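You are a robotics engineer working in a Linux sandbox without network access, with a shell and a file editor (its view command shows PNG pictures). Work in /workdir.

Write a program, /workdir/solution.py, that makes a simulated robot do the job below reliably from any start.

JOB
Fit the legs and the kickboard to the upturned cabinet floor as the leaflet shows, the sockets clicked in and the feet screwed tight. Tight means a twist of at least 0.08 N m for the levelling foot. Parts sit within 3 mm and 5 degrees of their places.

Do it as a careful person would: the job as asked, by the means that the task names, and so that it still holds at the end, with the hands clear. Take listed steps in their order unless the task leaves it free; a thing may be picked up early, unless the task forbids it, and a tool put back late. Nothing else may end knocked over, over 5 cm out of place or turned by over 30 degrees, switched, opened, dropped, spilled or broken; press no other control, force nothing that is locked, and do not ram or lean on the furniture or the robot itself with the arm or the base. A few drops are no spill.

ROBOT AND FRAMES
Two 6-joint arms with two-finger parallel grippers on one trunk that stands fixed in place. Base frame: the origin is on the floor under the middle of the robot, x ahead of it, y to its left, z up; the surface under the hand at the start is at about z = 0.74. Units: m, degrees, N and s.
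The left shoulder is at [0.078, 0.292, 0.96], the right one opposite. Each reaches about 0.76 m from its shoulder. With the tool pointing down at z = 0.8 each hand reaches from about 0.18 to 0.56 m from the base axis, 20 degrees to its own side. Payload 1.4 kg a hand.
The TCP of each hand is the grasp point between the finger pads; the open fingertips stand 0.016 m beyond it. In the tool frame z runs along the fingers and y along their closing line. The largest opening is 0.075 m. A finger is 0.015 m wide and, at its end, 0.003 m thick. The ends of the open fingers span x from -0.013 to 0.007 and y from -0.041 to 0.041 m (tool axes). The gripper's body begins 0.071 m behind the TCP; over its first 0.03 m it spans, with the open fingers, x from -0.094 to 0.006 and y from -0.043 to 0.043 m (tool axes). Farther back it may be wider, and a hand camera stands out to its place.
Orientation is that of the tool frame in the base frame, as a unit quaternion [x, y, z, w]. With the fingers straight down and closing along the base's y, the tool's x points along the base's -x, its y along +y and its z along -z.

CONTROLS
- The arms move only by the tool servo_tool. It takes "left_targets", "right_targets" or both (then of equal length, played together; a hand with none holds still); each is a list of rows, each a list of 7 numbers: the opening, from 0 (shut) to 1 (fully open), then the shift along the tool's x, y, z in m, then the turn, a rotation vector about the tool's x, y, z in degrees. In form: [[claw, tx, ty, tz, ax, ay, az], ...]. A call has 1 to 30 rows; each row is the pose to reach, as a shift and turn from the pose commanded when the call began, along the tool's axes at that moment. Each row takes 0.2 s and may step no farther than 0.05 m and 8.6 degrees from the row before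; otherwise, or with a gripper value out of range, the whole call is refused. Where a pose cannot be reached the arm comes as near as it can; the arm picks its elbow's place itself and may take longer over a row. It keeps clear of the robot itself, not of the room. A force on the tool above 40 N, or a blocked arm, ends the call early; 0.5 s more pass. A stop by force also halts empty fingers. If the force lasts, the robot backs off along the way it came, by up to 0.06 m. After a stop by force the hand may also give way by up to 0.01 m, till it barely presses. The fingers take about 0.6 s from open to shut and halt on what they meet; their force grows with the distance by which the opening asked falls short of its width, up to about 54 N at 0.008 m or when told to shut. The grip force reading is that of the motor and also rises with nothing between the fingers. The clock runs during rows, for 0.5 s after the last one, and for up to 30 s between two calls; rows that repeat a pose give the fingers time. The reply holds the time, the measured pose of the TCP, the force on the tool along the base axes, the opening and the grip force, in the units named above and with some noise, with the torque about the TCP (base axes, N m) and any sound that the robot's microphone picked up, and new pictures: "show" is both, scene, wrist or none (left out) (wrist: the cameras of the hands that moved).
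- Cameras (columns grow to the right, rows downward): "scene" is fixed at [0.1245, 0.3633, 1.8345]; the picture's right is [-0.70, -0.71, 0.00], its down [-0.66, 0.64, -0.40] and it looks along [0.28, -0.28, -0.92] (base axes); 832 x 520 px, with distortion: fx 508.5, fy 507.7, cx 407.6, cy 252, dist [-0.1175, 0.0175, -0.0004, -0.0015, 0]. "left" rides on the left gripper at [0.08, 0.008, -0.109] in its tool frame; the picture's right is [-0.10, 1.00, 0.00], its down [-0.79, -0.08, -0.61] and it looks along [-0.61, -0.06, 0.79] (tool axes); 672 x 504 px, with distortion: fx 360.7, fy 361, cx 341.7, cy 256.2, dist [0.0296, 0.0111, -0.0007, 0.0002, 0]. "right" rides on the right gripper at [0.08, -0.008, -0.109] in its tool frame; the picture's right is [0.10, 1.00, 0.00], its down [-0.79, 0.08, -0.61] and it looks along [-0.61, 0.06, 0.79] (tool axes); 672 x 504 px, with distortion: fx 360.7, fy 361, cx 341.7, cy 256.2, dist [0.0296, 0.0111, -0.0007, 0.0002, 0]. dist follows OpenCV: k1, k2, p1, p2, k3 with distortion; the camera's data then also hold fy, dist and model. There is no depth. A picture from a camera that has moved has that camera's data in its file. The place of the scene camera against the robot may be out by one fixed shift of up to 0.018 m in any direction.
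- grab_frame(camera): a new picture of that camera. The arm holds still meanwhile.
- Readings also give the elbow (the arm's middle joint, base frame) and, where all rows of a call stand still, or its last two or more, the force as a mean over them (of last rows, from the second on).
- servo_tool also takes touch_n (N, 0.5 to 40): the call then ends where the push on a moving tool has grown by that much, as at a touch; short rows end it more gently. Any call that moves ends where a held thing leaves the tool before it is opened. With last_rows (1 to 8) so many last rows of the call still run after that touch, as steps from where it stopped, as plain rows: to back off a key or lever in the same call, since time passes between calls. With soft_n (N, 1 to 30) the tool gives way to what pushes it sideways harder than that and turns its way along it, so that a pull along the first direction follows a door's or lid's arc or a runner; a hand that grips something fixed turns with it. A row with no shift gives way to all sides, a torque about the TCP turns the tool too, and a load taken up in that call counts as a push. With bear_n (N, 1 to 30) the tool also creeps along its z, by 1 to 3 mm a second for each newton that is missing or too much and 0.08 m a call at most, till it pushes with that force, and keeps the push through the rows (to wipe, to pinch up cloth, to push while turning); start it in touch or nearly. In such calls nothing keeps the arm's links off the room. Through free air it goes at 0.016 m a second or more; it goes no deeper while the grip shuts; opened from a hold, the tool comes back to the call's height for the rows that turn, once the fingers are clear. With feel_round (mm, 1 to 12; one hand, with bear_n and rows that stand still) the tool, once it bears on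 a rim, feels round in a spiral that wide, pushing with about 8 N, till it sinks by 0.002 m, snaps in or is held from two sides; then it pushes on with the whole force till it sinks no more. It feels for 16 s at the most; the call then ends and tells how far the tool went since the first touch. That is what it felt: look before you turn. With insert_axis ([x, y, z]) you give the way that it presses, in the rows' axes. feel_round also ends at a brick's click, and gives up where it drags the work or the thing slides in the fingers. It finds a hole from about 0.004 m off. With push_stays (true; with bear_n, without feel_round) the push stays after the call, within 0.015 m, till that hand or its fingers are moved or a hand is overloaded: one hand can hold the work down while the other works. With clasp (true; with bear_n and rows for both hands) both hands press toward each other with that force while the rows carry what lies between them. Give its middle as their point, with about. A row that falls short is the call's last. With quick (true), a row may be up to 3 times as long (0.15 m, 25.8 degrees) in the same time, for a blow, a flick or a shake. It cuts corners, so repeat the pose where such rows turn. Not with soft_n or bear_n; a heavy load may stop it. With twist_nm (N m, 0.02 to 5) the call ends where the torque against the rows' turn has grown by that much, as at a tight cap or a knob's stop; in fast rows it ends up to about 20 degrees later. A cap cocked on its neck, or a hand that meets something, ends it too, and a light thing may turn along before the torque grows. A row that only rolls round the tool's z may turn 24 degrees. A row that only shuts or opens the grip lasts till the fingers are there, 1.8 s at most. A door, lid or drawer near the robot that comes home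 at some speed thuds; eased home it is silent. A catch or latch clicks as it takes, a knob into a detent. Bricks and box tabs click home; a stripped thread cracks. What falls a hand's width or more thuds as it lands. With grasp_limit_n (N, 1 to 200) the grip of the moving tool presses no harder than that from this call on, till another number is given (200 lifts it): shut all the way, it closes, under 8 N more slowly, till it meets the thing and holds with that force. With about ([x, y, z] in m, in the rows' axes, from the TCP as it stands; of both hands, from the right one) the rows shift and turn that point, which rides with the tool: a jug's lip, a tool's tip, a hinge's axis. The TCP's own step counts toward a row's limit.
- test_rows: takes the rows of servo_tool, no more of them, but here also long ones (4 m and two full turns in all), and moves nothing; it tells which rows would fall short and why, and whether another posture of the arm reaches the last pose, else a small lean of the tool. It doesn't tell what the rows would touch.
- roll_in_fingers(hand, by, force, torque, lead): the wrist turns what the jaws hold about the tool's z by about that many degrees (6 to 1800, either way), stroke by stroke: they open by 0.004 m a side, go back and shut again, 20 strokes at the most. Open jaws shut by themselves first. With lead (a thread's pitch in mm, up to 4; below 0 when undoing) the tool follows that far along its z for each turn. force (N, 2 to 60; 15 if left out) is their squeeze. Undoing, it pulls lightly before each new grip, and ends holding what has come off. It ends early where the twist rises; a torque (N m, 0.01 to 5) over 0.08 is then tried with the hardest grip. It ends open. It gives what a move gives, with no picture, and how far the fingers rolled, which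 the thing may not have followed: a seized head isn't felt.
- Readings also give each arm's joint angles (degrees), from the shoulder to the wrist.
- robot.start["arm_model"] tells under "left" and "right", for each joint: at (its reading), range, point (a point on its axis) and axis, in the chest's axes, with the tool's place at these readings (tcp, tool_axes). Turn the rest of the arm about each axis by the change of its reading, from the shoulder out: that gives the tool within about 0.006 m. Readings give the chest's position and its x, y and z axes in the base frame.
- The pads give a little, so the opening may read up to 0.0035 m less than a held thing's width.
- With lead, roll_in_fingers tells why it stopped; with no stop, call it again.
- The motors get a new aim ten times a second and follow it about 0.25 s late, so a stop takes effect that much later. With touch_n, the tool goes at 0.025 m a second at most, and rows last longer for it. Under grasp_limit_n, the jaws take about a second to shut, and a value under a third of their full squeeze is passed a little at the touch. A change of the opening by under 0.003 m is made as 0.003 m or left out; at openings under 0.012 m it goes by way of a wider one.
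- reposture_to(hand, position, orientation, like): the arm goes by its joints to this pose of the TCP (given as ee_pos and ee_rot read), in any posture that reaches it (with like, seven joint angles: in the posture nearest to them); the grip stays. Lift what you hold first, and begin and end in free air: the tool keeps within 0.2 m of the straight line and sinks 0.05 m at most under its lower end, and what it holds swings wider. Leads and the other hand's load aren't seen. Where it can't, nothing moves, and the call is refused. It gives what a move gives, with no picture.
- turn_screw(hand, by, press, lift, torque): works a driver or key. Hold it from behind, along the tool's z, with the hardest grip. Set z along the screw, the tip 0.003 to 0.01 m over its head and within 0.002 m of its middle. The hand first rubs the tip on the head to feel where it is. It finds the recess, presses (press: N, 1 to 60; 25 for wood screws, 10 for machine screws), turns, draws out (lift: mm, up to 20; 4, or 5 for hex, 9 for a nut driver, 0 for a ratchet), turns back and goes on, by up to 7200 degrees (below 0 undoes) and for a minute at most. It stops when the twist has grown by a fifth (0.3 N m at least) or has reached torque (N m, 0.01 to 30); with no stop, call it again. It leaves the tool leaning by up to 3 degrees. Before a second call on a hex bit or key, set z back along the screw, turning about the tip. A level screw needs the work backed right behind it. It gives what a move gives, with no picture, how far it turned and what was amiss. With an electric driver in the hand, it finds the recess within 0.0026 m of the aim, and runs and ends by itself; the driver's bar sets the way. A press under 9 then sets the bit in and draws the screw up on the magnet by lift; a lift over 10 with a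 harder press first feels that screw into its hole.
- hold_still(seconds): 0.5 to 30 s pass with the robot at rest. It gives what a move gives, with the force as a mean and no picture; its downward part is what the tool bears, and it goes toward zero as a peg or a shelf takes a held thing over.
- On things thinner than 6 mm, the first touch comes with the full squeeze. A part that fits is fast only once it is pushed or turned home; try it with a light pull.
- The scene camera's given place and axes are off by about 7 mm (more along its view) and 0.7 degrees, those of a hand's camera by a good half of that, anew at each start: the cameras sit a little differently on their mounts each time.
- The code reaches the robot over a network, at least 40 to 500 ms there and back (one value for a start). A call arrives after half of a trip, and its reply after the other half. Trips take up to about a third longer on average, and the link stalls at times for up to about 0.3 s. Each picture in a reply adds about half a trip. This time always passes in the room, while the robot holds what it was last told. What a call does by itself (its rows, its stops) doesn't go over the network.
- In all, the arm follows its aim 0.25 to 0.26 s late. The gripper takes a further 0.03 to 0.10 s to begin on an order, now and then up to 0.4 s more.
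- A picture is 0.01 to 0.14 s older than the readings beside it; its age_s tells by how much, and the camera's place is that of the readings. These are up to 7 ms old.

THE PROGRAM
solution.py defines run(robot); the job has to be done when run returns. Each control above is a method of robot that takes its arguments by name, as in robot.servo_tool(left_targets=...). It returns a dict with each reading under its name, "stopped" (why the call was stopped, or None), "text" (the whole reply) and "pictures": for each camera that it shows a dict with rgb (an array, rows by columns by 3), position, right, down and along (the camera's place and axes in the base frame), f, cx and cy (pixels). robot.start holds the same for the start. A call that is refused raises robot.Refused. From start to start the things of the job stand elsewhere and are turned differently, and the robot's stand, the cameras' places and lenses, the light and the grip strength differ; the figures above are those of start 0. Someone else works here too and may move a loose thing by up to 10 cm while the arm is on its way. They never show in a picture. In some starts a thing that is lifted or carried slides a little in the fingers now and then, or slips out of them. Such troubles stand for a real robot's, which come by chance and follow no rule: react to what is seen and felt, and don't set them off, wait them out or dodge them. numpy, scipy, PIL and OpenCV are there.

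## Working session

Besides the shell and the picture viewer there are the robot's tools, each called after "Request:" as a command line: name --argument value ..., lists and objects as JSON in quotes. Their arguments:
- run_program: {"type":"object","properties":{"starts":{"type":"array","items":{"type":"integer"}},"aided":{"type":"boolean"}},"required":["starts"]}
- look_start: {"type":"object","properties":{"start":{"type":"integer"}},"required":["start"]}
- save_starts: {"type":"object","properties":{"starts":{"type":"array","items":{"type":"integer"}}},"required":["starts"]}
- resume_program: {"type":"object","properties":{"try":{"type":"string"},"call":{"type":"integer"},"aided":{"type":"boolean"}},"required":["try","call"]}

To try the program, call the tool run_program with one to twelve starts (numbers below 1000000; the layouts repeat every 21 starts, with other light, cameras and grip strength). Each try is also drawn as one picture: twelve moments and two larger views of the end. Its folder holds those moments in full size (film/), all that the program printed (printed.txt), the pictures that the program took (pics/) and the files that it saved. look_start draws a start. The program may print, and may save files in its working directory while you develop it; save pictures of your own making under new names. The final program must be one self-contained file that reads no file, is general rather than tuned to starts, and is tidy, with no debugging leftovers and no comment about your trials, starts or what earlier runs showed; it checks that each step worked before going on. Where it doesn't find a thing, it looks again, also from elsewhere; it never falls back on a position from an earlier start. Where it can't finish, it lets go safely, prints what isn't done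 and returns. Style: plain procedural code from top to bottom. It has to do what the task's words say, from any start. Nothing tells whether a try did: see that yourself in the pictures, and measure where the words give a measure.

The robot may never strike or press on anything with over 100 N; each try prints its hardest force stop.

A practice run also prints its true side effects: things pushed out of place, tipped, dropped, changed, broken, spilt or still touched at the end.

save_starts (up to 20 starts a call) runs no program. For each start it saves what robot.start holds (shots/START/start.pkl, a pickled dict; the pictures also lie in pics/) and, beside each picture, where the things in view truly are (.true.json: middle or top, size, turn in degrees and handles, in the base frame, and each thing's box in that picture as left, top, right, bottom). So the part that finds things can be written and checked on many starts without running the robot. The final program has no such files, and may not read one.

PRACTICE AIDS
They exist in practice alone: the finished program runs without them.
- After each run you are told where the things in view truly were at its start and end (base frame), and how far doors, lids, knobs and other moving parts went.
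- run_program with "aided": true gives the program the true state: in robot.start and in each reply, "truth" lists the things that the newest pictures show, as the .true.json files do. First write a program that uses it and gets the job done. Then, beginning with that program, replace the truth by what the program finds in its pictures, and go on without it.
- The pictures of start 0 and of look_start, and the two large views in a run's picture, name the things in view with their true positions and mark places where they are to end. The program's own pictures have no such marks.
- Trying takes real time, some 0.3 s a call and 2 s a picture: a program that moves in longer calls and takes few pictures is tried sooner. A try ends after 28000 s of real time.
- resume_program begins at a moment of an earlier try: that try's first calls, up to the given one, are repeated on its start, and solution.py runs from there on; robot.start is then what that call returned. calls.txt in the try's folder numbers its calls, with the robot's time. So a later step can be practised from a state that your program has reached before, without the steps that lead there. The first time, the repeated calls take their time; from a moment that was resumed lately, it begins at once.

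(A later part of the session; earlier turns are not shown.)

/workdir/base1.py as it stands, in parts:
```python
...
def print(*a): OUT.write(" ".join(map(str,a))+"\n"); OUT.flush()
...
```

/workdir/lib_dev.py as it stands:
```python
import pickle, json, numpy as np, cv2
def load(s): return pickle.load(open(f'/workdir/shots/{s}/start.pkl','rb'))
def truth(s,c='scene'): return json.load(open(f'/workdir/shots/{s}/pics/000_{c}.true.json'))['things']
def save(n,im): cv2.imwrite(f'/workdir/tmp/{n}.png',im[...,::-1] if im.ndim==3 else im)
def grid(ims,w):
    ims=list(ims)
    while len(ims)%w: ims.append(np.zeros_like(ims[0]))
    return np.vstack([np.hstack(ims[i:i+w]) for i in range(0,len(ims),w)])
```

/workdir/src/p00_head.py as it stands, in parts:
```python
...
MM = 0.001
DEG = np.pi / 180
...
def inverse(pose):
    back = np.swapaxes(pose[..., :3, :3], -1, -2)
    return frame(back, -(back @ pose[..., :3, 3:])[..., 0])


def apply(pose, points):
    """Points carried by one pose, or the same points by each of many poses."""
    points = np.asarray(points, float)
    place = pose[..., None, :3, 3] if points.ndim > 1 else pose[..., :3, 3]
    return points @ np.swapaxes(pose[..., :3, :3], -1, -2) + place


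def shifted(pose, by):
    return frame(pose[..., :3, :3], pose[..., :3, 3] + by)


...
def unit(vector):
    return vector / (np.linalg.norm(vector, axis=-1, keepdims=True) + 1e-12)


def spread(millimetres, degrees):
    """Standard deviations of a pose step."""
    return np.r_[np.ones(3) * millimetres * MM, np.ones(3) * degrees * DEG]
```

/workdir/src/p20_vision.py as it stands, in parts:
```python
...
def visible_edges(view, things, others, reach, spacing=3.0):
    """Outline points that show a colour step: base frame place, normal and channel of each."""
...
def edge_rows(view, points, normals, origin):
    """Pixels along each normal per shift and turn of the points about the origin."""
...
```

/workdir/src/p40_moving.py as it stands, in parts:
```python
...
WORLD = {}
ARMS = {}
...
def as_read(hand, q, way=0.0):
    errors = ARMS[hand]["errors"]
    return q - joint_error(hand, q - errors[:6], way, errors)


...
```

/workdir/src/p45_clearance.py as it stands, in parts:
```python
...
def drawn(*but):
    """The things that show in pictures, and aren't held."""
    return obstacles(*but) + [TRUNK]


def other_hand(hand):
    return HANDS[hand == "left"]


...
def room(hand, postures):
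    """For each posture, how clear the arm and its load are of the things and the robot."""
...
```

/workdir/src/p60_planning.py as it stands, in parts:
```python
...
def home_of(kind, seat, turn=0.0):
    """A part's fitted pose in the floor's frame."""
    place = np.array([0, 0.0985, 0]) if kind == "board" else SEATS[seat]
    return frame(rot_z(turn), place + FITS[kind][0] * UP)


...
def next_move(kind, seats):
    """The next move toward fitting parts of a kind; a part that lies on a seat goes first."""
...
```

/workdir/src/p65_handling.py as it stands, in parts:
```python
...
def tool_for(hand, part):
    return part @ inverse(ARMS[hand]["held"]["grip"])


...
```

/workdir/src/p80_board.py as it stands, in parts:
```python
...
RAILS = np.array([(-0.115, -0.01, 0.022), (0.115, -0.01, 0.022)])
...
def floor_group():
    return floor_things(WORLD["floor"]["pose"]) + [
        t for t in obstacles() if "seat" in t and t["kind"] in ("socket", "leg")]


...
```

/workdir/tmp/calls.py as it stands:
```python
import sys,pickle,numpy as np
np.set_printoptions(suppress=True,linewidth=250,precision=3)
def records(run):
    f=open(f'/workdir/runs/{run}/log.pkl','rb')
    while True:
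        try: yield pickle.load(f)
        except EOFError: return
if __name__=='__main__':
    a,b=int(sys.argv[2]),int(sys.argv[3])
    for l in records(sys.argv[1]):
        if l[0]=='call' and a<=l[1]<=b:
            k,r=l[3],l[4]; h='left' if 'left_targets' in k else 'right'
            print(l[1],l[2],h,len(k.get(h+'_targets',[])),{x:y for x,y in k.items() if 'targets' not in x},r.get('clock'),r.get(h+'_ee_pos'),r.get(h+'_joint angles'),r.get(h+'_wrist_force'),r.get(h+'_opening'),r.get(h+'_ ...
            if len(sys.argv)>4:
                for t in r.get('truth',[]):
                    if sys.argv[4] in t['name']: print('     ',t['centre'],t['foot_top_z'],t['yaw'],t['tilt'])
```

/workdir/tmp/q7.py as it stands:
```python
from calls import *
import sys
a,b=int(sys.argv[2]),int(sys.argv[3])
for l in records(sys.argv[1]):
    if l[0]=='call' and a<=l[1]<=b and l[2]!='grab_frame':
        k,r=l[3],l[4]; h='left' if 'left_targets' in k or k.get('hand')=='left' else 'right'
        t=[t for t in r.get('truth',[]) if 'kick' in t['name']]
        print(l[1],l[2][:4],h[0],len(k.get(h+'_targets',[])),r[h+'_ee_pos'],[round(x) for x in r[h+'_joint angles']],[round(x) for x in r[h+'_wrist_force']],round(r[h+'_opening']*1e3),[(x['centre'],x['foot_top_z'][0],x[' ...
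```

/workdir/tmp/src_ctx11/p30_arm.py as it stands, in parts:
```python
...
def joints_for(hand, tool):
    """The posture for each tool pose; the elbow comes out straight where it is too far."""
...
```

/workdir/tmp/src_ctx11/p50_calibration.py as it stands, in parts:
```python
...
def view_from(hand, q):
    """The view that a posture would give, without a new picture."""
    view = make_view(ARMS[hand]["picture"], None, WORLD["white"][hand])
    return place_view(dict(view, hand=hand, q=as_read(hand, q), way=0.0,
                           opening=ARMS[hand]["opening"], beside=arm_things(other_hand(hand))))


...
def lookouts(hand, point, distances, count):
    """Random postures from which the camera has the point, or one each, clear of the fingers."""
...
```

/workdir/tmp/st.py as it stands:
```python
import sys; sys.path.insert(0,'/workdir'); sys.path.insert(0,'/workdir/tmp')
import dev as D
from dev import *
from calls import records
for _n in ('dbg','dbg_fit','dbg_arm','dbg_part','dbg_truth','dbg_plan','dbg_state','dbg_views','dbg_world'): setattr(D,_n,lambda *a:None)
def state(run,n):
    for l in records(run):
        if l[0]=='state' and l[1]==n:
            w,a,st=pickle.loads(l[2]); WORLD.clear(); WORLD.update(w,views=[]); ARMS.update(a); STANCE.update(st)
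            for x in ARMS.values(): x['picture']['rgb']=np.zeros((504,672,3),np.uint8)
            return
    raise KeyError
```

```bash
cd /workdir/tmp; export OMP_NUM_THREADS=1 OPENBLAS_NUM_THREADS=1; grep -h "PLAN\|plan" ../runs/034_start7/out.txt | tail -4 | cut -c1-200; grep -h "PLAN\|plan" ../runs/037_start7/out.txt | tail -3| cut -c1-200; python3 q7.py 034_start7 972 1100 | cut -c1-150 | awk 'NR%2==1' | head -40; sed -n 80,120p ../hooks.py
```

```text
848 2453s PLAN board [660.  76. 803.] tilt 0 left seat 0 slant 45 pad [  0.   0. 105.] [ 12.  79.  14.  76.  46. -73.]
887 2585s PLAN board [659.  78. 804.] tilt 1 left seat 0 slant 45 pad [-10.   0. 105.] [ 11.  79.  14.  76.  46. -75.]
925 2716s PLAN board [658.  84. 803.] tilt 1 left seat 0 slant 45 pad [-10.   0. 105.] [ 11.  79.  14.  77.  46. -75.]
962 2842s PLAN board [658.  85. 805.] tilt 1 left seat 0 slant 45 pad [-20.   0. 105.] [ 10.  79.  14.  78.  46. -77.]
738 2086s PLAN board [659.  71. 802.] tilt 0 left seat 0 slant 45 pad [-10.   0. 105.] [ 12.  79.  14.  77.  46. -74.]
787 2245s PLAN board [661.  68. 803.] tilt 0 left seat 0 slant 45 pad [-10.   0. 105.] [ 12.  79.  14.  76.  46. -74.]
828 2378s PLAN board [659.  69. 805.] tilt 0 left seat 0 slant 45 pad [-10.   0. 105.] [ 12.  79.  14.  76.  46. -74.]
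972 serv l 6 [0.6447, 0.1182, 0.8799] [10, 59, 0, 47, 43, 50, -79] [-4, 1, -8] 17 [([0.651, 0.097, 0.809], 0.74, -90.0, 10)]  []
974 serv r 18 [0.458, -0.1338, 0.8973] [12, 13, 0, 125, -5, 56, -25] [0, 0, 4] 75 [([0.562, 0.078, 0.825], 0.756, -88.0, 5)]  []
977 repo l 0 [0.5736, 0.0992, 0.9008] [13, 68, 0, 20, 79, 47, -72] [-7, 2, -4] 16 [([0.567, 0.077, 0.832], 0.763, -88.0, 4)]  []
979 serv l 10 [0.564, 0.1018, 0.9095] [12, 58, 0, 39, 69, 44, -73] [1, 2, -2] 16 [([0.558, 0.078, 0.841], 0.779, -88.0, 2)]  []
982 serv l 8 [0.5611, 0.1091, 0.9195] [11, 57, 0, 40, 70, 42, -75] [4, -1, -8] 16 [([0.554, 0.08, 0.85], 0.792, -89.0, 1)]  []
985 repo l 0 [0.5619, 0.1009, 0.9073] [12, 58, 0, 41, 68, 44, -73] [8, 0, -2] 16 [([0.556, 0.076, 0.839], 0.778, -89.0, 1)]  []
987 serv l 11 [0.5625, 0.0991, 0.9136] [12, 56, 0, 42, 67, 43, -73] [1, 1, -2] 16 [([0.558, 0.073, 0.846], 0.788, -89.0, 1)]  []
991 serv l 9 [0.5592, 0.1019, 0.9019] [12, 56, 0, 46, 64, 42, -73] [-3, 0, -8] 15 [([0.553, 0.074, 0.833], 0.773, -88.0, 1)]  []
995 serv l 11 [0.559, 0.1008, 0.8916] [11, 56, 0, 49, 62, 42, -73] [10, 0, -4] 16 [([0.553, 0.074, 0.823], 0.763, -88.0, 1)]  []
999 serv l 8 [0.5609, 0.1028, 0.8801] [11, 57, 0, 50, 60, 41, -73] [0, 0, 2] 16 [([0.554, 0.073, 0.814], 0.756, -89.0, 0)]  []
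1002 serv l 4 [0.5605, 0.1019, 0.8804] [11, 57, 0, 49, 61, 41, -73] [0, 0, 0] 44 [([0.553, 0.073, 0.813], 0.756, -89.0, 0)]  []
1005 serv l 15 [0.424, 0.4126, 1.2186] [-21, 0, 0, 62, 64, 75, -24] [4, 1, 7] 44 [([0.553, 0.073, 0.813], 0.756, -89.0, 0)]  []
1007 serv r 20 [0.36, -0.4384, 1.2262] [-27, -19, 0, 84, 50, 84, -6] [0, 1, -3] 75 [([0.553, 0.073, 0.813], 0.756, -89.0, 0)]  []
        t=min(c,key=lambda t:np.linalg.norm(np.array(t['centre'][:2])-near[:2])); dbg('   truth',kind,t['centre'],t['foot_top_z'],'yaw',t['yaw'],'tilt',t['tilt'])
def dbg_part(tag,hand,T):
    a=ARMS[hand]; r=WORLD['reply']
    dbg(tag,'err',*mmd(step_between(T,part_now(hand))),'lag',*((a['aim']-a['q'])/DEG).round(1),'F',*np.round(r.get(hand+'_mean force',r[hand+'_wrist_force']),0),'T',*r[hand+'_wrist_torque'])
def dbg_views(views):
    _pk.dump(('views',_N[0],[slim_view(v) for v in views]),_LOG); _LOG.flush()
def dbg_world():
    dbg('WORLD',' '.join('%s%s%s'%(t['kind'],(middle_of(t)/MM).round().astype(int).tolist(),'' if tilt_of(t['pose'])<.1 else 't%.0f'%(tilt_of(t['pose'])/DEG)) for t in WORLD['things'] if 'seat' not in t))
def dbg_plan(p):
    t=p['thing']; T=t['pose']@p['grip']
    dbg('PLAN',t['kind'],(middle_of(t)/MM).round(),'tilt %.0f'%(tilt_of(t['pose'])/DEG),p['hand'],'seat',p['seat'],'slant %.0f'%(np.arccos(-T[2,2])/DEG),'pad',(apply(p['grip'],PAD)/MM).round(),(joints_for(p['hand'],T)/DEG).round(),*([] if p['seat'] is not None else ['to',(p['pose'][:3,3]/MM).round(),'tilt %.0f'%(tilt_of(p['pose'])/DEG)]))
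def dbg_resume(robot):
    if _STATE: restore(robot)
_begin,_glance=begin,glance
def begin(robot):
    if not _STATE: _begin(robot)
def glance():
    if not _STATE: _glance()
```

```bash
cd /workdir/tmp; export OMP_NUM_THREADS=1 OPENBLAS_NUM_THREADS=1; grep -n "lookout\|fit . board\|fit.*floor\|waiting" ../runs/037_start7/out.txt | cut -c1-190 | tail -32; ls ../runs/037_start7/pics | tail -12 | tr '\n' ' '; cat f7.py
```

```text
4:738 2086s lookout 80 [1.05 1.16 1.18] [-264.72  -38.19  142.31]
5:740 2094s fit m board 0.86 217 d [-0.9  0.6 -0.4 -0.  -0.1 -0. ] sd [0.2 0.1 0.2 0.1 0.3 0.2] at [658.4  71.5 744.2] -90.7 0.2
11:751 2121s lookout 80 [1.64 1.83 1.85] [-229.84  -44.28  141.22]
13:753 2129s fit m board 0.90 200 d [ -4.4  -4.6 -11.4   0.    5.    0.5] sd [0.3 0.1 0.2 0.1 0.2 0.2] at [660.4  68.7 751.1] -90.6 11.8
14:753 2129s fit floor holes 0.84 86 d [-2.6  0.  -1.5 -0.   0.1  0.4] sd [0.7 0.3 1.5 0.6 0.7 0.6] at [505.8 181.3 754.5] -88.9 0.1
44:787 2245s lookout 80 [0.76 0.82 0.84] [-183.72   10.39   85.96]
45:788 2258s fit m board 0.99 140 d [-1.7  0.7 -1.3  0.2 -0.4  0. ] sd [0.5 0.2 0.2 0.1 0.5 0.2] at [659.2  68.2 743.8] -90.7 0.3
76:828 2378s lookout 80 [0.86 1.   1.03] [-236.99   72.76  136.5 ]
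77:829 2389s fit m board 0.88 229 d [ 1.1 -0.2 -3.4  0.3  0.2  0.1] sd [0.3 0.1 0.2 0.1 0.3 0.1] at [660.   68.4 743.7] -90.9 0.1
82:839 2413s lookout 80 [1.08 1.15 1.26] [-268.54  -68.37   96.19]
84:841 2421s fit m board 0.70 56 d [ 0.9 -0.6 -8.3  0.1 -0.5 -0. ] sd [1.6 1.  0.7 0.4 0.9 1.2] at [560.   74.6 773.1] -89.1 3.0
85:841 2421s fit floor holes 0.71 88 d [-0.3  1.  -3.2  0.1  0.   0.9] sd [0.9 0.9 0.8 0.3 0.2 0.5] at [507.9 182.8 752.8] -88.4 0.1
88:845 2428s fit m board 0.82 65 d [-0.6  0.1 -3.6  0.3 -0.3  0. ] sd [1.7 0.9 0.8 0.4 1.  1.3] at [556.8  72.6 776.9] -89.0 2.6
89:845 2428s fit floor holes 0.71 96 d [ 0.  -0.1 -3.4  0.1  0.   0.2] sd [0.8 0.8 0.8 0.3 0.2 0.4] at [508.  182.8 752.6] -88.2 0.1
90:845 2428s waiting [[-3.1, 1.3, 26.8], [-3.1, -1.9, 23.0]]
93:849 2433s fit m board 0.78 65 d [ 0.2 -0.1 -4.3 -0.  -0.2 -0.3] sd [1.2 0.9 0.6 0.3 0.8 0.9] at [557.8  74.9 776. ] -90.1 1.8
94:849 2433s fit floor holes 0.73 101 d [-0.5 -0.2 -3.1  0.1  0.1 -0. ] sd [0.7 0.8 0.7 0.2 0.2 0.4] at [507.5 182.5 752.9] -88.2 0.2
95:849 2433s waiting [[-6.2, 4.8, 23.9], [-6.3, -2.7, 23.5]]
98:853 2439s fit m board 0.73 70 d [-0.4  1.7 -1.1  1.6  0.4 -0.4] sd [1.7 0.9 0.7 0.3 0.8 1.1] at [561.1  66.8 770.9] -89.5 2.8
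99:853 2439s fit floor holes 0.52 56 d [-0.2 -0.6 -3.   0.2  0.1 -0.3] sd [0.6 0.6 0.6 0.3 0.6 0.8] at [507.3 181.9 753. ] -88.5 0.2
905_left.json 905_left.png 906_left.json 906_left.png 912_right.json 912_right.png 916_right.json 916_right.png 920_right.json 920_right.png 925_right.json 925_right.png from st import *
ims=[]
for a in sys.argv[1:]:
    run,n=a.split(':')
    for l in records(run):
        if l[0]=='fit' and l[2]=='floor' and l[1]==int(n):
            v=full_view('runs/'+run,l[3][0]); ch=l[6]['pose']@inverse(l[4][0]['pose']); placed=[{'kind':t['kind'],'pose':ch@t['pose']} for t in l[4]]
            pts,nr,c=visible_edges(v,placed,l[5],2,3.0); miss,st=find_steps(v,pts,nr,c,2); U=project(v,pts)
            im=(255*np.clip(colours_of(v)*.85,0,1)**.7).astype(np.uint8)
            ok=(np.abs(miss)<.9)&(st/.012-.3>.3)
            for u,o in zip(U,ok): cv2.circle(im,(int(u[0]*16),int(u[1]*16)),16,(0,255,0) if o else (255,0,0),-1,cv2.LINE_AA,4)
            im=np.ascontiguousarray(im[::-1,::-1]); cv2.putText(im,a[4:],(5,25),0,.8,(255,255,0),2); ims.append(im); break
while len(ims)%2: ims.append(ims[0]*0)
cv2.imwrite('/workdir/tmp/a.png',np.vstack([np.hstack(ims[i:i+2]) for i in range(0,len(ims),2)])[...,::-1])
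```

```bash
cd /workdir; cat src/p50_calibration.py
```

```text
# ---------------------------------------------------------------- the floor, and calibration by it

FLOOR_TOP = TABLE + 0.016
SEATS = np.array([(-115, -75, 0), (115, -75, 0), (-115, 52, 0), (115, 52, 0)]) * MM
HOLES = np.array([seat + (x * MM, y * MM, 0) for seat in SEATS for x, y in PEGS])


def camera_at(hand, q, way, errors):
    tool = inverse(STANCE[hand]) @ tool_at(hand, q + joint_error(hand, q, way, errors))
    return stance_of(hand, errors) @ tool @ frame(turn_of(errors[9:12]), errors[6:9]) @ ARMS[hand]["seat"]


def place_view(view):
    """Put a hand camera's view where the present calibration has it."""
    hand, errors = view["hand"], ARMS[view["hand"]]["errors"]
    view["pose"] = camera_at(hand, view["q"], view["way"], errors)
    view["tool"] = tool_at(hand, view["q"] + joint_error(hand, view["q"], view["way"], errors))
    view["own"] = hand_things(view["tool"], view["opening"]) + view["beside"]
    return view


def arm_things(hand):
    """Shapes that cover an arm in the other hand's pictures."""
    balls = rough_balls(hand, posture(hand))
    return hand_things(tool_now(hand), ARMS[hand]["opening"]) + [
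        {"kind": "link", "pose": frame(place=ball[:3])} for ball in np.delete(balls, 7, 0)]


def hand_view(hand, reply=None):
    """The view in a reply, or a new one."""
    pictures = reply["pictures"] if reply else {}
    if hand not in pictures:
        pictures = WORLD["robot"].grab_frame(camera=hand)["pictures"]
    arm = ARMS[hand]
    view = make_view(pictures[hand], None, WORLD["white"][hand])
    q = joints_for(hand, STANCE[hand] @ picture_pose(pictures[hand]) @ inverse(arm["seat"]))
    return place_view(dict(view, hand=hand, q=q, way=arm["way"], opening=arm["opening"],
                           beside=arm_things(other_hand(hand))))


def view_from(hand, q):
    """The view that a posture would give, without a new picture."""
    view = make_view(ARMS[hand]["picture"], None, WORLD["white"][hand])
    return place_view(dict(view, hand=hand, q=as_read(hand, q), way=0.0,
                           opening=ARMS[hand]["opening"], beside=arm_things(other_hand(hand))))


def floor_things(pose):
    return [{"kind": "floor", "pose": pose}] + [
        {"kind": "holes", "pose": pose @ frame(place=seat)} for seat in SEATS]


def dark_dots(view, height, radius):
    """Pixels of the dark dots that could be round holes of that radius at that height."""
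    grey = cv2.GaussianBlur(colours_of(view).mean(2), (0, 0), 0.7)
    size = 2 * int(radius * view["f"][0] / (view["pose"][2, 3] - height) * 1.6) + 7
    ground = cv2.morphologyEx(grey, cv2.MORPH_CLOSE,
                              cv2.getStructuringElement(cv2.MORPH_ELLIPSE, (size, size)))
    _, _, stats, middles = cv2.connectedComponentsWithStats((grey < 0.72 * ground).astype(np.uint8))
    rays = to_rays(view, middles)
    depth = (view["pose"][2, 3] - height) / np.maximum(-rays[:, 2], 0.05)
    area = np.pi * (radius * view["f"][0] / depth) ** 2 * np.maximum(-rays[:, 2], 0.05)
    filled = stats[:, 4] > 0.4 * stats[:, 2] * stats[:, 3]
    return middles[filled & (stats[:, 4] > 0.3 * area) & (stats[:, 4] < 2.5 * area)]


def floor_guesses(view):
    """Floor poses that would explain the holes in a view, the likeliest first."""
    pixels = dark_dots(view, FLOOR_TOP, 0.0047)
    if len(pixels) < 6:
        return []
    dots = on_level(view, pixels, FLOOR_TOP)
    first, second = np.nonzero(np.triu(np.abs(cdist(dots, dots) - 0.0566) < 0.008))
    middles = (dots[first] + dots[second]) / 2
    middles = middles[(np.abs(cdist(middles, dots) - 0.0283) < 0.005).sum(1) >= 3]
    found = {}
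    for (a, b), (k, l) in product(combinations(middles, 2), permutations(SEATS, 2)):
        if abs(np.linalg.norm(a - b) / np.linalg.norm(k - l) - 1) < 0.12:
            turn = rot_z(np.arctan2(*(b - a)[1::-1]) - np.arctan2(*(l - k)[1::-1]))
            pose = frame(turn, (a + b) / 2 - turn @ (k + l) / 2)
            apart = cdist(apply(pose, HOLES), dots)
            holes = np.nonzero(apart.min(1) < 0.014)[0]
            if len(holes) >= 6:
                found[tuple(zip(holes, apart.argmin(1)[holes]))] = pose
    guesses = []
    for pairs in sorted(found, key=len, reverse=True)[:6]:
        holes, seen = np.array(pairs).T
        pose = found[pairs]
        for width in (8, 4, 2, 1, 1):
            points = apply(pose, HOLES[holes])
            miss = pixels[seen] - project(view, points)
            weight = np.tile(1 / (1 + (miss ** 2).sum(1) / width ** 2), 2)
            rows = np.vstack([edge_rows(view, points, np.tile(normal, (len(points), 1)), pose[:3, 3])
                              for normal in np.eye(2)])
            pose = moved(pose, np.linalg.solve((rows.T * weight) @ rows
                                               + np.diag(spread(10, 2) ** -2),
                                               rows.T @ (weight * miss.T.ravel())))
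        guesses.append(pose)
    return guesses


def sight_floor(view):
    """The floor's fit in a view: from where it is known to be, else from its holes."""
    others = drawn(WORLD["floor"])
    if WORLD["floor"]:
        fit = fit_edges([view], floor_things(WORLD["floor"]["pose"]), others, spread(15, 2), (8, 4, 2, 2))
        if fit["share"] > 0.7 and fit["count"] > 80:
            return fit
    fits = [fit_edges([view], floor_things(guess), others, spread(15, 2), (8, 4, 2))
            for guess in floor_guesses(view)]
    fits = [fit for fit in fits if fit["share"] > 0.58 and fit["count"] > 60]
    return max(fits, key=lambda fit: fit["count"] * fit["share"], default=None)


def balance_white(view, pose):
    """Scale a camera's colours so that the floor comes out white."""
    spots = apply(pose, box(np.linspace(-0.16, 0.16, 17), np.linspace(-0.11, 0.11, 12), [0]))
    pixels = project(view, spots)
    pixels = pixels[inside_picture(view, pixels, 2)].astype(int)
    colours = view["rgb"][pixels[:, 1], pixels[:, 0]]
    level = colours.sum(1)
    white = np.median(colours[level >= np.percentile(level, 60)], 0)
    view["white"] = WORLD["white"][view["hand"]] = np.float32(white)


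def add_sighting(view, fit):
    """Keep where the floor puts the camera, and how sure that is."""
    arm = fit["pose"][:3, 3] - view["pose"][:3, 3]
    carry = np.block([[np.eye(3), np.cross(arm, np.eye(3)).T], [np.zeros((3, 3)), np.eye(3)]])
    doubt = carry @ np.linalg.inv(fit["info"] / 4 + np.diag(spread(50, 10) ** -2)) @ carry.T
    rows = jacobian(view["hand"], view["q"], view["pose"][:3, 3])
    doubt += rows @ rows.T * (0.06 * DEG) ** 2 + np.diag(spread(0.2, 0.03) ** 2)
    WORLD["sightings"].append({
        "hand": view["hand"], "q": view["q"], "way": view["way"],
        "camera": inverse(fit["pose"]) @ view["pose"],
        "weight": np.linalg.cholesky(np.linalg.inv(doubt)).T})


def calibrate():
    """Fit both arms' errors and the floor's place to all sightings."""
    start = WORLD["floor"]["pose"]
    count = len(ERRORS)
    groups = [(hand, k * count, {key: np.array([s[key] for s in WORLD["sightings"]
                                                 if s["hand"] == hand])
                                 for key in ("q", "way", "camera", "weight")})
              for k, hand in enumerate(HANDS)]

    def floor_of(x):
        return frame(rot_z(yaw_of(start) + 0.1 * x[-1]),
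                     (*(start[:2, 3] + 0.1 * x[-3:-1]), FLOOR_TOP))

    def misses(x):
        parts = [x]
        for hand, at, seen in groups:
            if len(seen["q"]):
                cameras = camera_at(hand, seen["q"], seen["way"],
                                    ERRORS + ERROR_SPREAD * x[at:at + count])
                miss = (seen["weight"] @ step_between(cameras, floor_of(x) @ seen["camera"])[..., None])
                parts.append((miss / (1 + (miss ** 2).sum(1, keepdims=True) / 40) ** 0.35).ravel())
        return np.concatenate(parts)

    x = np.concatenate([(ARMS[hand]["errors"] - ERRORS) / ERROR_SPREAD for hand in HANDS]
                       + [np.zeros(3)])
    x = least_squares(misses, x, method="lm", max_nfev=12 * len(x), xtol=1e-4, ftol=1e-4).x
    for hand, at, _ in groups:
        ARMS[hand]["errors"] = ERRORS + ERROR_SPREAD * x[at:at + count]
        STANCE[hand] = stance_of(hand, ARMS[hand]["errors"])
    move_floor(floor_of(x))


def move_floor(pose):
    change = pose @ inverse(WORLD["floor"]["pose"])
    for thing in WORLD["things"]:
        if "seat" in thing:
            thing["pose"] = change @ thing["pose"]
    WORLD["floor"]["pose"] = pose


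def know_floor(view, fit):
    """Begin with a level floor where a first view has it."""
    eye, place = view["pose"][:3, 3], fit["pose"][:3, 3]
    place = eye + (place - eye) * (FLOOR_TOP - eye[2]) / (place[2] - eye[2])
    WORLD["floor"] = {"kind": "floor", "pose": frame(rot_z(yaw_of(fit["pose"])), place)}
    WORLD["things"].append(WORLD["floor"])


def lookouts(hand, point, distances, count):
    """Random postures from which the camera has the point, or one each, clear of the fingers."""
    random = WORLD["random"]
    turns = hand_turn(bearing_of(hand, point) + random.uniform(-80, 80, count) * DEG,
                      random.uniform(-35, 70, count) * DEG, random.uniform(-35, 35, count) * DEG)
    spots = np.c_[random.uniform(-0.3, 0.3, count), random.uniform(-0.42, -0.15, count),
                  np.ones(count)]
    spots = apply(ARMS[hand]["seat"], unit(spots) * random.uniform(*distances, (count, 1)))
    postures = joints_for(hand, frame(turns, point - (turns @ spots[..., None])[..., 0]))
    return postures[leeway(postures) > 3 * DEG]


def high_and_clear(hand, postures, height):
    """Those postures that keep the hand above all that may stand on the table."""
    tips = apply(tool_at(hand, postures), hand_balls(WIDEST)[:, :3])
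    postures = postures[(tips[..., 2] - 0.8 * np.maximum(tips[..., 0] - 0.55, 0)).min(1) > height]
    postures = postures[postures[:, 2] > 38 * DEG]
    return postures[room(hand, postures) > 0.04]


def calibration_tour(hand, count=12):
    """Look at the floor from postures that differ as much as they can."""
    middle = WORLD["floor"]["pose"][:3, 3] if WORLD["floor"] else np.array([0.38, 0.06, FLOOR_TOP])
    postures = high_and_clear(hand, lookouts(hand, middle, (0.28, 0.42), 4000), 0.935)
    postures = postures[tool_at(hand, postures)[:, 2, 2] < -np.cos(50 * DEG)]
    scale = np.array([3.0, 1.5, 1.0, 1.0, 1.5, 0.7])
    chosen = [np.argmin(np.abs((postures - np.median(postures, 0)) * scale).sum(1))]
    while len(chosen) < count:
        chosen.append(np.argmax(cdist(postures * scale, postures[chosen] * scale).min(1)))
    todo, seen = list(postures[chosen]), 0
    while todo:
        near = int(np.argmin([np.abs(q - posture(hand)).sum() for q in todo])) if seen else 0
        view = hand_view(hand, travel(hand, todo.pop(near), rest=2, show="wrist"))
        fit = sight_floor(view)
        if fit is None:
            continue
        if not WORLD["floor"]:
            know_floor(view, fit)
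        if not seen:
            balance_white(view, fit["pose"])
        seen += 1
        add_sighting(view, fit)
        calibrate()
        WORLD["views"].append(view)
    if seen < count // 2:
        raise RuntimeError("the %s camera doesn't find the cabinet floor" % hand)
    ARMS[hand]["calibrated"] = True
```

```bash
cd /workdir/tmp; export OMP_NUM_THREADS=1 OPENBLAS_NUM_THREADS=1; python3 f7.py 037_start7:841 034_start7:975; grep -h "fit m board\|waiting\|sliding\|fit floor" ../runs/034_start7/out.txt | tail -42 | cut -c1-150 | awk 'NR<=8 || NR>=36'
```

```text
678 1904s fit floor holes 0.93 399 d [-0.2 -0.1 -0.1 -0.4  0.1 -0. ] sd [0.1 0.1 0.1 0.1 0.  0. ] at [380.3 179.4 755.9] -89.3 0.4
682 1911s fit floor holes 0.93 399 d [ 0.3  0.7 -0.3 -0.2 -0.   0. ] sd [0.1 0.1 0.2 0.1 0.  0. ] at [380.6 180.1 755.7] -89.3 0.2
685 1916s fit floor holes 0.97 466 d [ 0.8 -0.4  0.3 -0.2 -0.2 -0. ] sd [0.1 0.1 0.2 0.  0.  0. ] at [381.4 179.7 756.3] -89.3 0.2
739 2092s fit m board 0.91 226 d [-0.1  0.5  0.4 -0.2 -0.5 -0.1] sd [0.2 0.1 0.1 0.1 0.1 0.1] at [659.2  71.4 745. ] -90.8 0.4
777 2221s fit m board 0.96 287 d [-0.3  0.4 -2.8  0.3  0.4  0.2] sd [0.2 0.1 0.2 0.1 0.2 0.1] at [659.8  73.2 743.9] -90.8 0.2
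813 2344s fit m board 0.94 281 d [ 0.1  0.5 -2.1  0.4  0.6 -0. ] sd [0.2 0.1 0.1 0.1 0.2 0.1] at [659.2  75.1 744.1] -90.3 0.2
850 2470s fit m board 0.92 183 d [ 0.3 -0.9 -1.4 -0.1 -0.  -0.3] sd [0.2 0.4 0.1 0.1 0.2 0.1] at [660.4  75.  744.4] -90.7 0.1
888 2596s fit m board 0.88 198 d [-1.6  0.5 -2.8  0.1  1.  -0.5] sd [0.3 0.1 0.1 0.1 0.1 0.1] at [658.6  78.3 744.1] -91.0 0.1
998 2923s fit floor holes 0.89 436 d [ 0.1  0.   1.5  0.2 -0.2 -0. ] sd [0.1 0.1 0.2 0.  0.  0. ] at [505.6 186.4 757.5] -88.8 0.3
998 2923s sliding 5 [[0.6, -0.2, 4.2], [0.6, 0.5, 3.2]]
1000 2926s fit m board 0.85 136 d [ 1.   0.8  1.7  0.6 -0.7 -0.1] sd [0.4 0.5 0.2 0.1 0.3 0.1] at [555.2  72.2 757.6] -88.8 0.7
1000 2926s fit floor holes 0.88 432 d [ 0.1  0.   1.8  0.3 -0.3 -0. ] sd [0.1 0.1 0.2 0.  0.  0. ] at [505.7 186.4 757.8] -88.8 0.4
1000 2926s sliding -1 [[0.3, 0.4, 0.3], [0.3, 0.5, -0.1]]
1004 2932s fit m board 0.85 158 d [-0.1 -0.3  1.3  0.2 -0.3 -0. ] sd [0.3 0.4 0.1 0.1 0.3 0.1] at [555.2  71.9 757.5] -88.8 0.7
1004 2932s fit floor holes 0.89 436 d [ 0.1 -0.   1.8  0.3 -0.3  0. ] sd [0.1 0.1 0.2 0.  0.  0. ] at [505.8 186.4 757.8] -88.8 0.4
```

View /workdir/tmp/a.png

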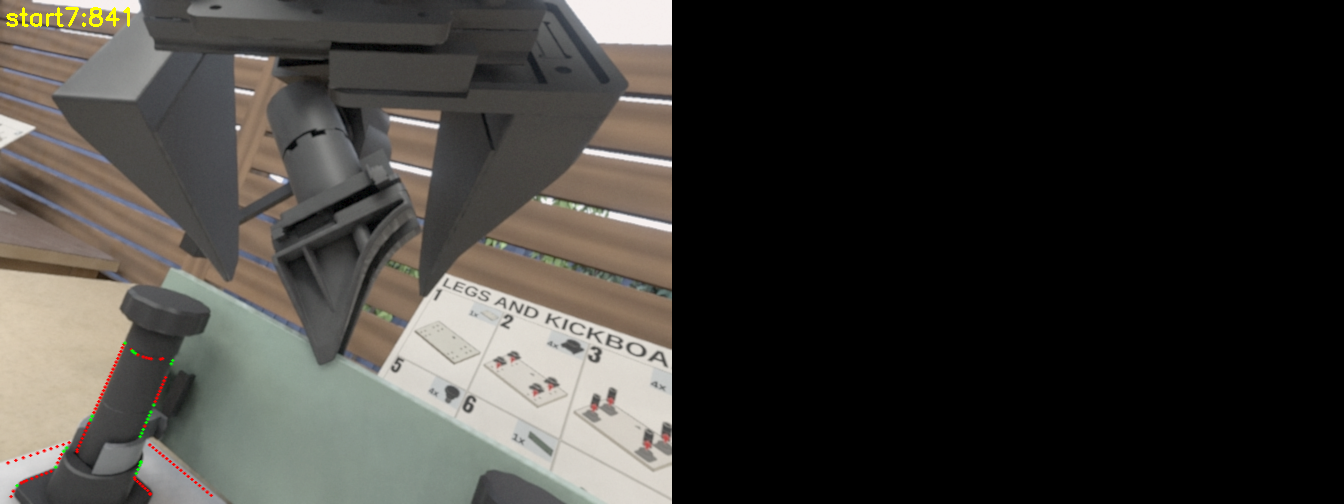

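```bash
cd /workdir; export OMP_NUM_THREADS=1 OPENBLAS_NUM_THREADS=1; cat dev.py | head -20; cd tmp; cat > lo.py <<'E'
from st import *
import sys,re
for run in sys.argv[1:]:
    n=int([l for l in open(f'/workdir/runs/{run}/out.txt') if 'PLAN board' in l][-1].split()[0])
    state(run,n); WORLD['random']=np.random.default_rng(1)
    plan=next_move('board',[0]); hand=plan['hand']; oh=other_hand(hand)
    if plan['seat'] is None: print(run,'staged'); continue
    ARMS[hand]['held']={'thing':plan['thing'],'grip':inverse(plan['grip'])}; ARMS[hand]['opening']=.016
    pose=WORLD['floor']['pose']@shifted(home_of('board',0),(0,.02,.045))
    ARMS[hand]['q']=as_read(hand,joints_for(hand,tool_for(hand,pose))); ARMS[oh]['q']=np.array([-35,-25,75,60,90,0])*DEG
    groups=[[{'kind':'board','pose':pose}],floor_group()]; points=apply(pose,RAILS)
    postures=lookouts(oh,points.mean(0),(.2,.45),6000); postures=postures[room(oh,postures)>.04]; tot=len(postures); postures=postures[:160]
    R=[]
    for q in postures:
        view=view_from(oh,q); e=(view['pose'][:3,3]-points.mean(0)); d=0; cnt=[]
        for group in groups:
            others=drawn(*sum(groups,[]),WORLD['floor'])+sum((o for o in groups if o is not group),[])
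            edges,normals,_=visible_edges(view,group,others,4,8.0); rows=edge_rows(view,edges,normals,points.mean(0)); cnt.append(len(edges))
            sp=np.linalg.inv(rows.T@rows+np.diag(spread(20,5)**-2))
            for p in points-points.mean(0):
                c=np.c_[np.eye(3),np.cross(p,np.eye(3))]; d+=np.trace(c@sp@c.T)
        R.append((d,e@unit(points[1]-points[0]),*cnt,*(WORLD['floor']['pose'][:3,:3].T@e)))
    R=np.array(R); print(run,hand,tot)
    for k in (0,.002,.003,.004,.007):
        i=(R[:80,0]+(k*R[:80,1])**2).argmin(); j=(R[:,0]+(k*R[:,1])**2).argmin()
        print('  ',k,*['sd %.2f n %d %d eye %s |'%(np.sqrt(R[m,0]/2)/MM,R[m,2],R[m,3],(R[m,4:]/MM).round().astype(int).tolist()) for m in (i,j)])
E
python3 lo.py 034_start7 034_start11 034_start15 033_start5 033_start13
```

```text
import glob as _g, pickle, json, sys
from lib_dev import *
for _f in sorted(_g.glob('/workdir/src/p*.py')): exec(compile(open(_f).read(),_f,'exec'))
np.set_printoptions(suppress=True,linewidth=200,precision=2)
def rep_cam(p):
    U,_,V=np.linalg.svd(np.array([p['right'],p['down'],p['along']]).T); return frame(U@V,p['position'])
def rep_tool(r,h): return frame(Rotation.from_quat(r[h+'_ee_rot']).as_matrix(),r[h+'_ee_pos'])
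def draw(view,things,others=(),scale=3,crop=True,size=None,gamma=.7):
    pts,n,c=visible_edges(view,list(things),list(others),2,1.5); U=project(view,pts)
    im=(255*np.clip(colours_of(view)*.85,0,1)**gamma).astype(np.uint8)
    if crop:
        m=project(view,apply(things[0]['pose'],np.vstack([p['points'] for p in SHAPES[things[0]['kind']]]))); lo,hi=m.min(0),m.max(0); c=(lo+hi)/2; half=min(max(hi-lo)/2+12,330); scale=(size or 380)/2/half; o=c-half; sz=(size or 380,)*2
    else: o=np.zeros(2); sz=(int(im.shape[1]*scale),int(im.shape[0]*scale))
    im=cv2.warpAffine(im,np.array([[scale,0,-o[0]*scale],[0,scale,-o[1]*scale]]),sz,flags=cv2.INTER_CUBIC)
    for u in (U-o)*scale: cv2.circle(im,(int(u[0]*16),int(u[1]*16)),10,(255,0,0),-1,cv2.LINE_AA,4)
    return im
def readlog(run):
    f=open(f'/workdir/{run}/log.pkl','rb'); out=[]
    while True:
        try: out.append(pickle.load(f))
034_start7 left 512
   0 sd 1.12 n 57 129 eye [73, -286, 171] | sd 1.05 n 81 110 eye [213, -149, 209] |
   0.002 sd 1.12 n 57 129 eye [73, -286, 171] | sd 1.05 n 81 110 eye [213, -149, 209] |
   0.003 sd 1.13 n 60 121 eye [-26, -317, 77] | sd 1.13 n 60 121 eye [-26, -317, 77] |
   0.004 sd 1.13 n 60 121 eye [-26, -317, 77] | sd 1.13 n 60 121 eye [-26, -317, 77] |
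   0.007 sd 1.13 n 60 121 eye [-26, -317, 77] | sd 1.13 n 60 121 eye [-26, -317, 77] |
034_start11 left 366
   0 sd 1.09 n 70 99 eye [1, -254, 92] | sd 0.97 n 79 148 eye [256, -157, 189] |
   0.002 sd 1.09 n 70 99 eye [1, -254, 92] | sd 0.97 n 79 148 eye [256, -157, 189] |
   0.003 sd 1.09 n 70 99 eye [1, -254, 92] | sd 1.06 n 62 108 eye [62, -270, 165] |
   0.004 sd 1.09 n 70 99 eye [1, -254, 92] | sd 1.06 n 62 108 eye [62, -270, 165] |
   0.007 sd 1.09 n 70 99 eye [1, -254, 92] | sd 1.09 n 70 99 eye [1, -254, 92] |
034_start15 right 504
   0 sd 0.92 n 63 119 eye [36, -285, 95] | sd 0.92 n 63 119 eye [36, -285, 95] |
   0.002 sd 0.92 n 63 119 eye [36, -285, 95] | sd 0.92 n 63 119 eye [36, -285, 95] |
   0.003 sd 0.92 n 63 119 eye [36, -285, 95] | sd 0.92 n 63 119 eye [36, -285, 95] |
   0.004 sd 0.92 n 63 119 eye [36, -285, 95] | sd 0.92 n 63 119 eye [36, -285, 95] |
   0.007 sd 0.92 n 63 119 eye [36, -285, 95] | sd 0.92 n 63 119 eye [36, -285, 95] |
033_start5 left 351
   0 sd 1.11 n 60 132 eye [178, -255, 181] | sd 1.11 n 60 132 eye [178, -255, 181] |
   0.002 sd 1.11 n 60 132 eye [178, -255, 181] | sd 1.11 n 60 132 eye [178, -255, 181] |
   0.003 sd 1.11 n 60 132 eye [178, -255, 181] | sd 1.11 n 60 132 eye [178, -255, 181] |
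   0.004 sd 1.11 n 60 132 eye [178, -255, 181] | sd 1.11 n 60 132 eye [178, -255, 181] |
   0.007 sd 1.36 n 59 97 eye [53, -287, 221] | sd 1.36 n 59 97 eye [53, -287, 221] |
033_start13 left 469
   0 sd 0.91 n 70 111 eye [66, -249, 136] | sd 0.88 n 67 110 eye [48, -270, 102] |
   0.002 sd 0.91 n 70 111 eye [66, -249, 136] | sd 0.88 n 67 110 eye [48, -270, 102] |
   0.003 sd 0.91 n 70 111 eye [66, -249, 136] | sd 0.88 n 67 110 eye [48, -270, 102] |
   0.004 sd 0.91 n 70 111 eye [66, -249, 136] | sd 0.88 n 67 110 eye [48, -270, 102] |
   0.007 sd 0.91 n 70 111 eye [66, -249, 136] | sd 0.88 n 67 110 eye [48, -270, 102] |
```

```bash
cd /workdir/tmp; export OMP_NUM_THREADS=1 OPENBLAS_NUM_THREADS=1; sed -n '/^def best_lookout/,/^def floor_group/p' src_ctx11/p80_board.py; python3 f7.py 034_start7:998 034_start11:$(grep "sliding" ../runs/034_start11/out.txt | tail -1 | cut -d' ' -f1) 033_start5:$(grep "sliding" ../runs/033_start5/out.txt | tail -1 | cut -d' ' -f1) 034_start15:$(grep "sliding" ../runs/034_start15/out.txt | tail -1 | cut -d' ' -f1); python3 -c "
import cv2; a=cv2.imread('a.png'); cv2.imwrite('a.png',cv2.resize(a,None,fx=.75,fy=.75,interpolation=cv2.INTER_AREA))"; sed -n '/^def visible_edges/,/^def find_steps/p' ../src/p20_vision.py
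```

```text
def best_lookout(hand, groups, points):
    """A clear posture from which the camera measures groups of things best at these points."""
    postures = lookouts(hand, points.mean(0), (0.2, 0.45), 4000)
    postures = postures[room(hand, postures) > 0.04][:50]
    doubts = []
    for q in postures:
        view, doubt = view_from(hand, q), 0.0
        for group in groups:
            others = drawn(*sum(groups, []), WORLD["floor"]) + sum(
                (other for other in groups if other is not group), [])
            edges, normals, _ = visible_edges(view, group, others, 4, 8.0)
            rows = edge_rows(view, edges, normals, points.mean(0))
            spreads = np.linalg.inv(rows.T @ rows + np.diag(spread(20, 5) ** -2))
            for point in points - points.mean(0):
                carry = np.c_[np.eye(3), np.cross(point, np.eye(3))]
                doubt += np.trace(carry @ spreads @ carry.T)
        doubts.append(doubt)
    if not doubts:
        raise RuntimeError("the %s camera has no place to look from" % hand)
    dbg("lookout", len(doubts), np.sqrt(np.sort(doubts)[:3] / len(points)) / MM)  #D
    return postures[np.argmin(doubts)]


def floor_group():
def visible_edges(view, things, others, reach, spacing=3.0):
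    """Outline points that show a colour step: base frame place, normal and channel of each."""
    points, normals = outline(view, things, spacing)
    xy = points[:, :2] / points[:, 2:]
    keep = (np.abs(xy) < 1.3).all(1) & inside_picture(view, to_pixels(view, xy), reach + 3)
    points, normals, xy = points[keep], normals[keep], xy[keep]
    scene = things + others + view["own"]
    offsets = np.array([-1.0, 1.5, 3.0, -3.0 - reach, 3.0 + reach]) / view["f"][0]
    probes = (xy[None] + offsets[:, None, None] * normals[None]).reshape(-1, 2)
    material, depth, owner = (a.reshape(5, -1) for a in cast(view, scene, probes))
    channel = CHANNELS[material[0], material[1]]
    keep = (owner[0] >= 0) & (owner[0] < len(things)) & channel.any(1)
    keep &= (material[1] == material[2]) & (depth[0] > points[:, 2] - 0.02)
    keep &= (depth[1] > points[:, 2] - 0.004) | (owner[1] == owner[0])
    keep &= ~((material == HAND) & (material[0] != HAND)).any(0)
    keep &= (material[0] != GREEN) | (owner[1] >= 0) | over_table(view, points)
    return apply(view["pose"], points[keep]), normals[keep], channel[keep]


def find_steps(view, points, normals, channel, reach):
```

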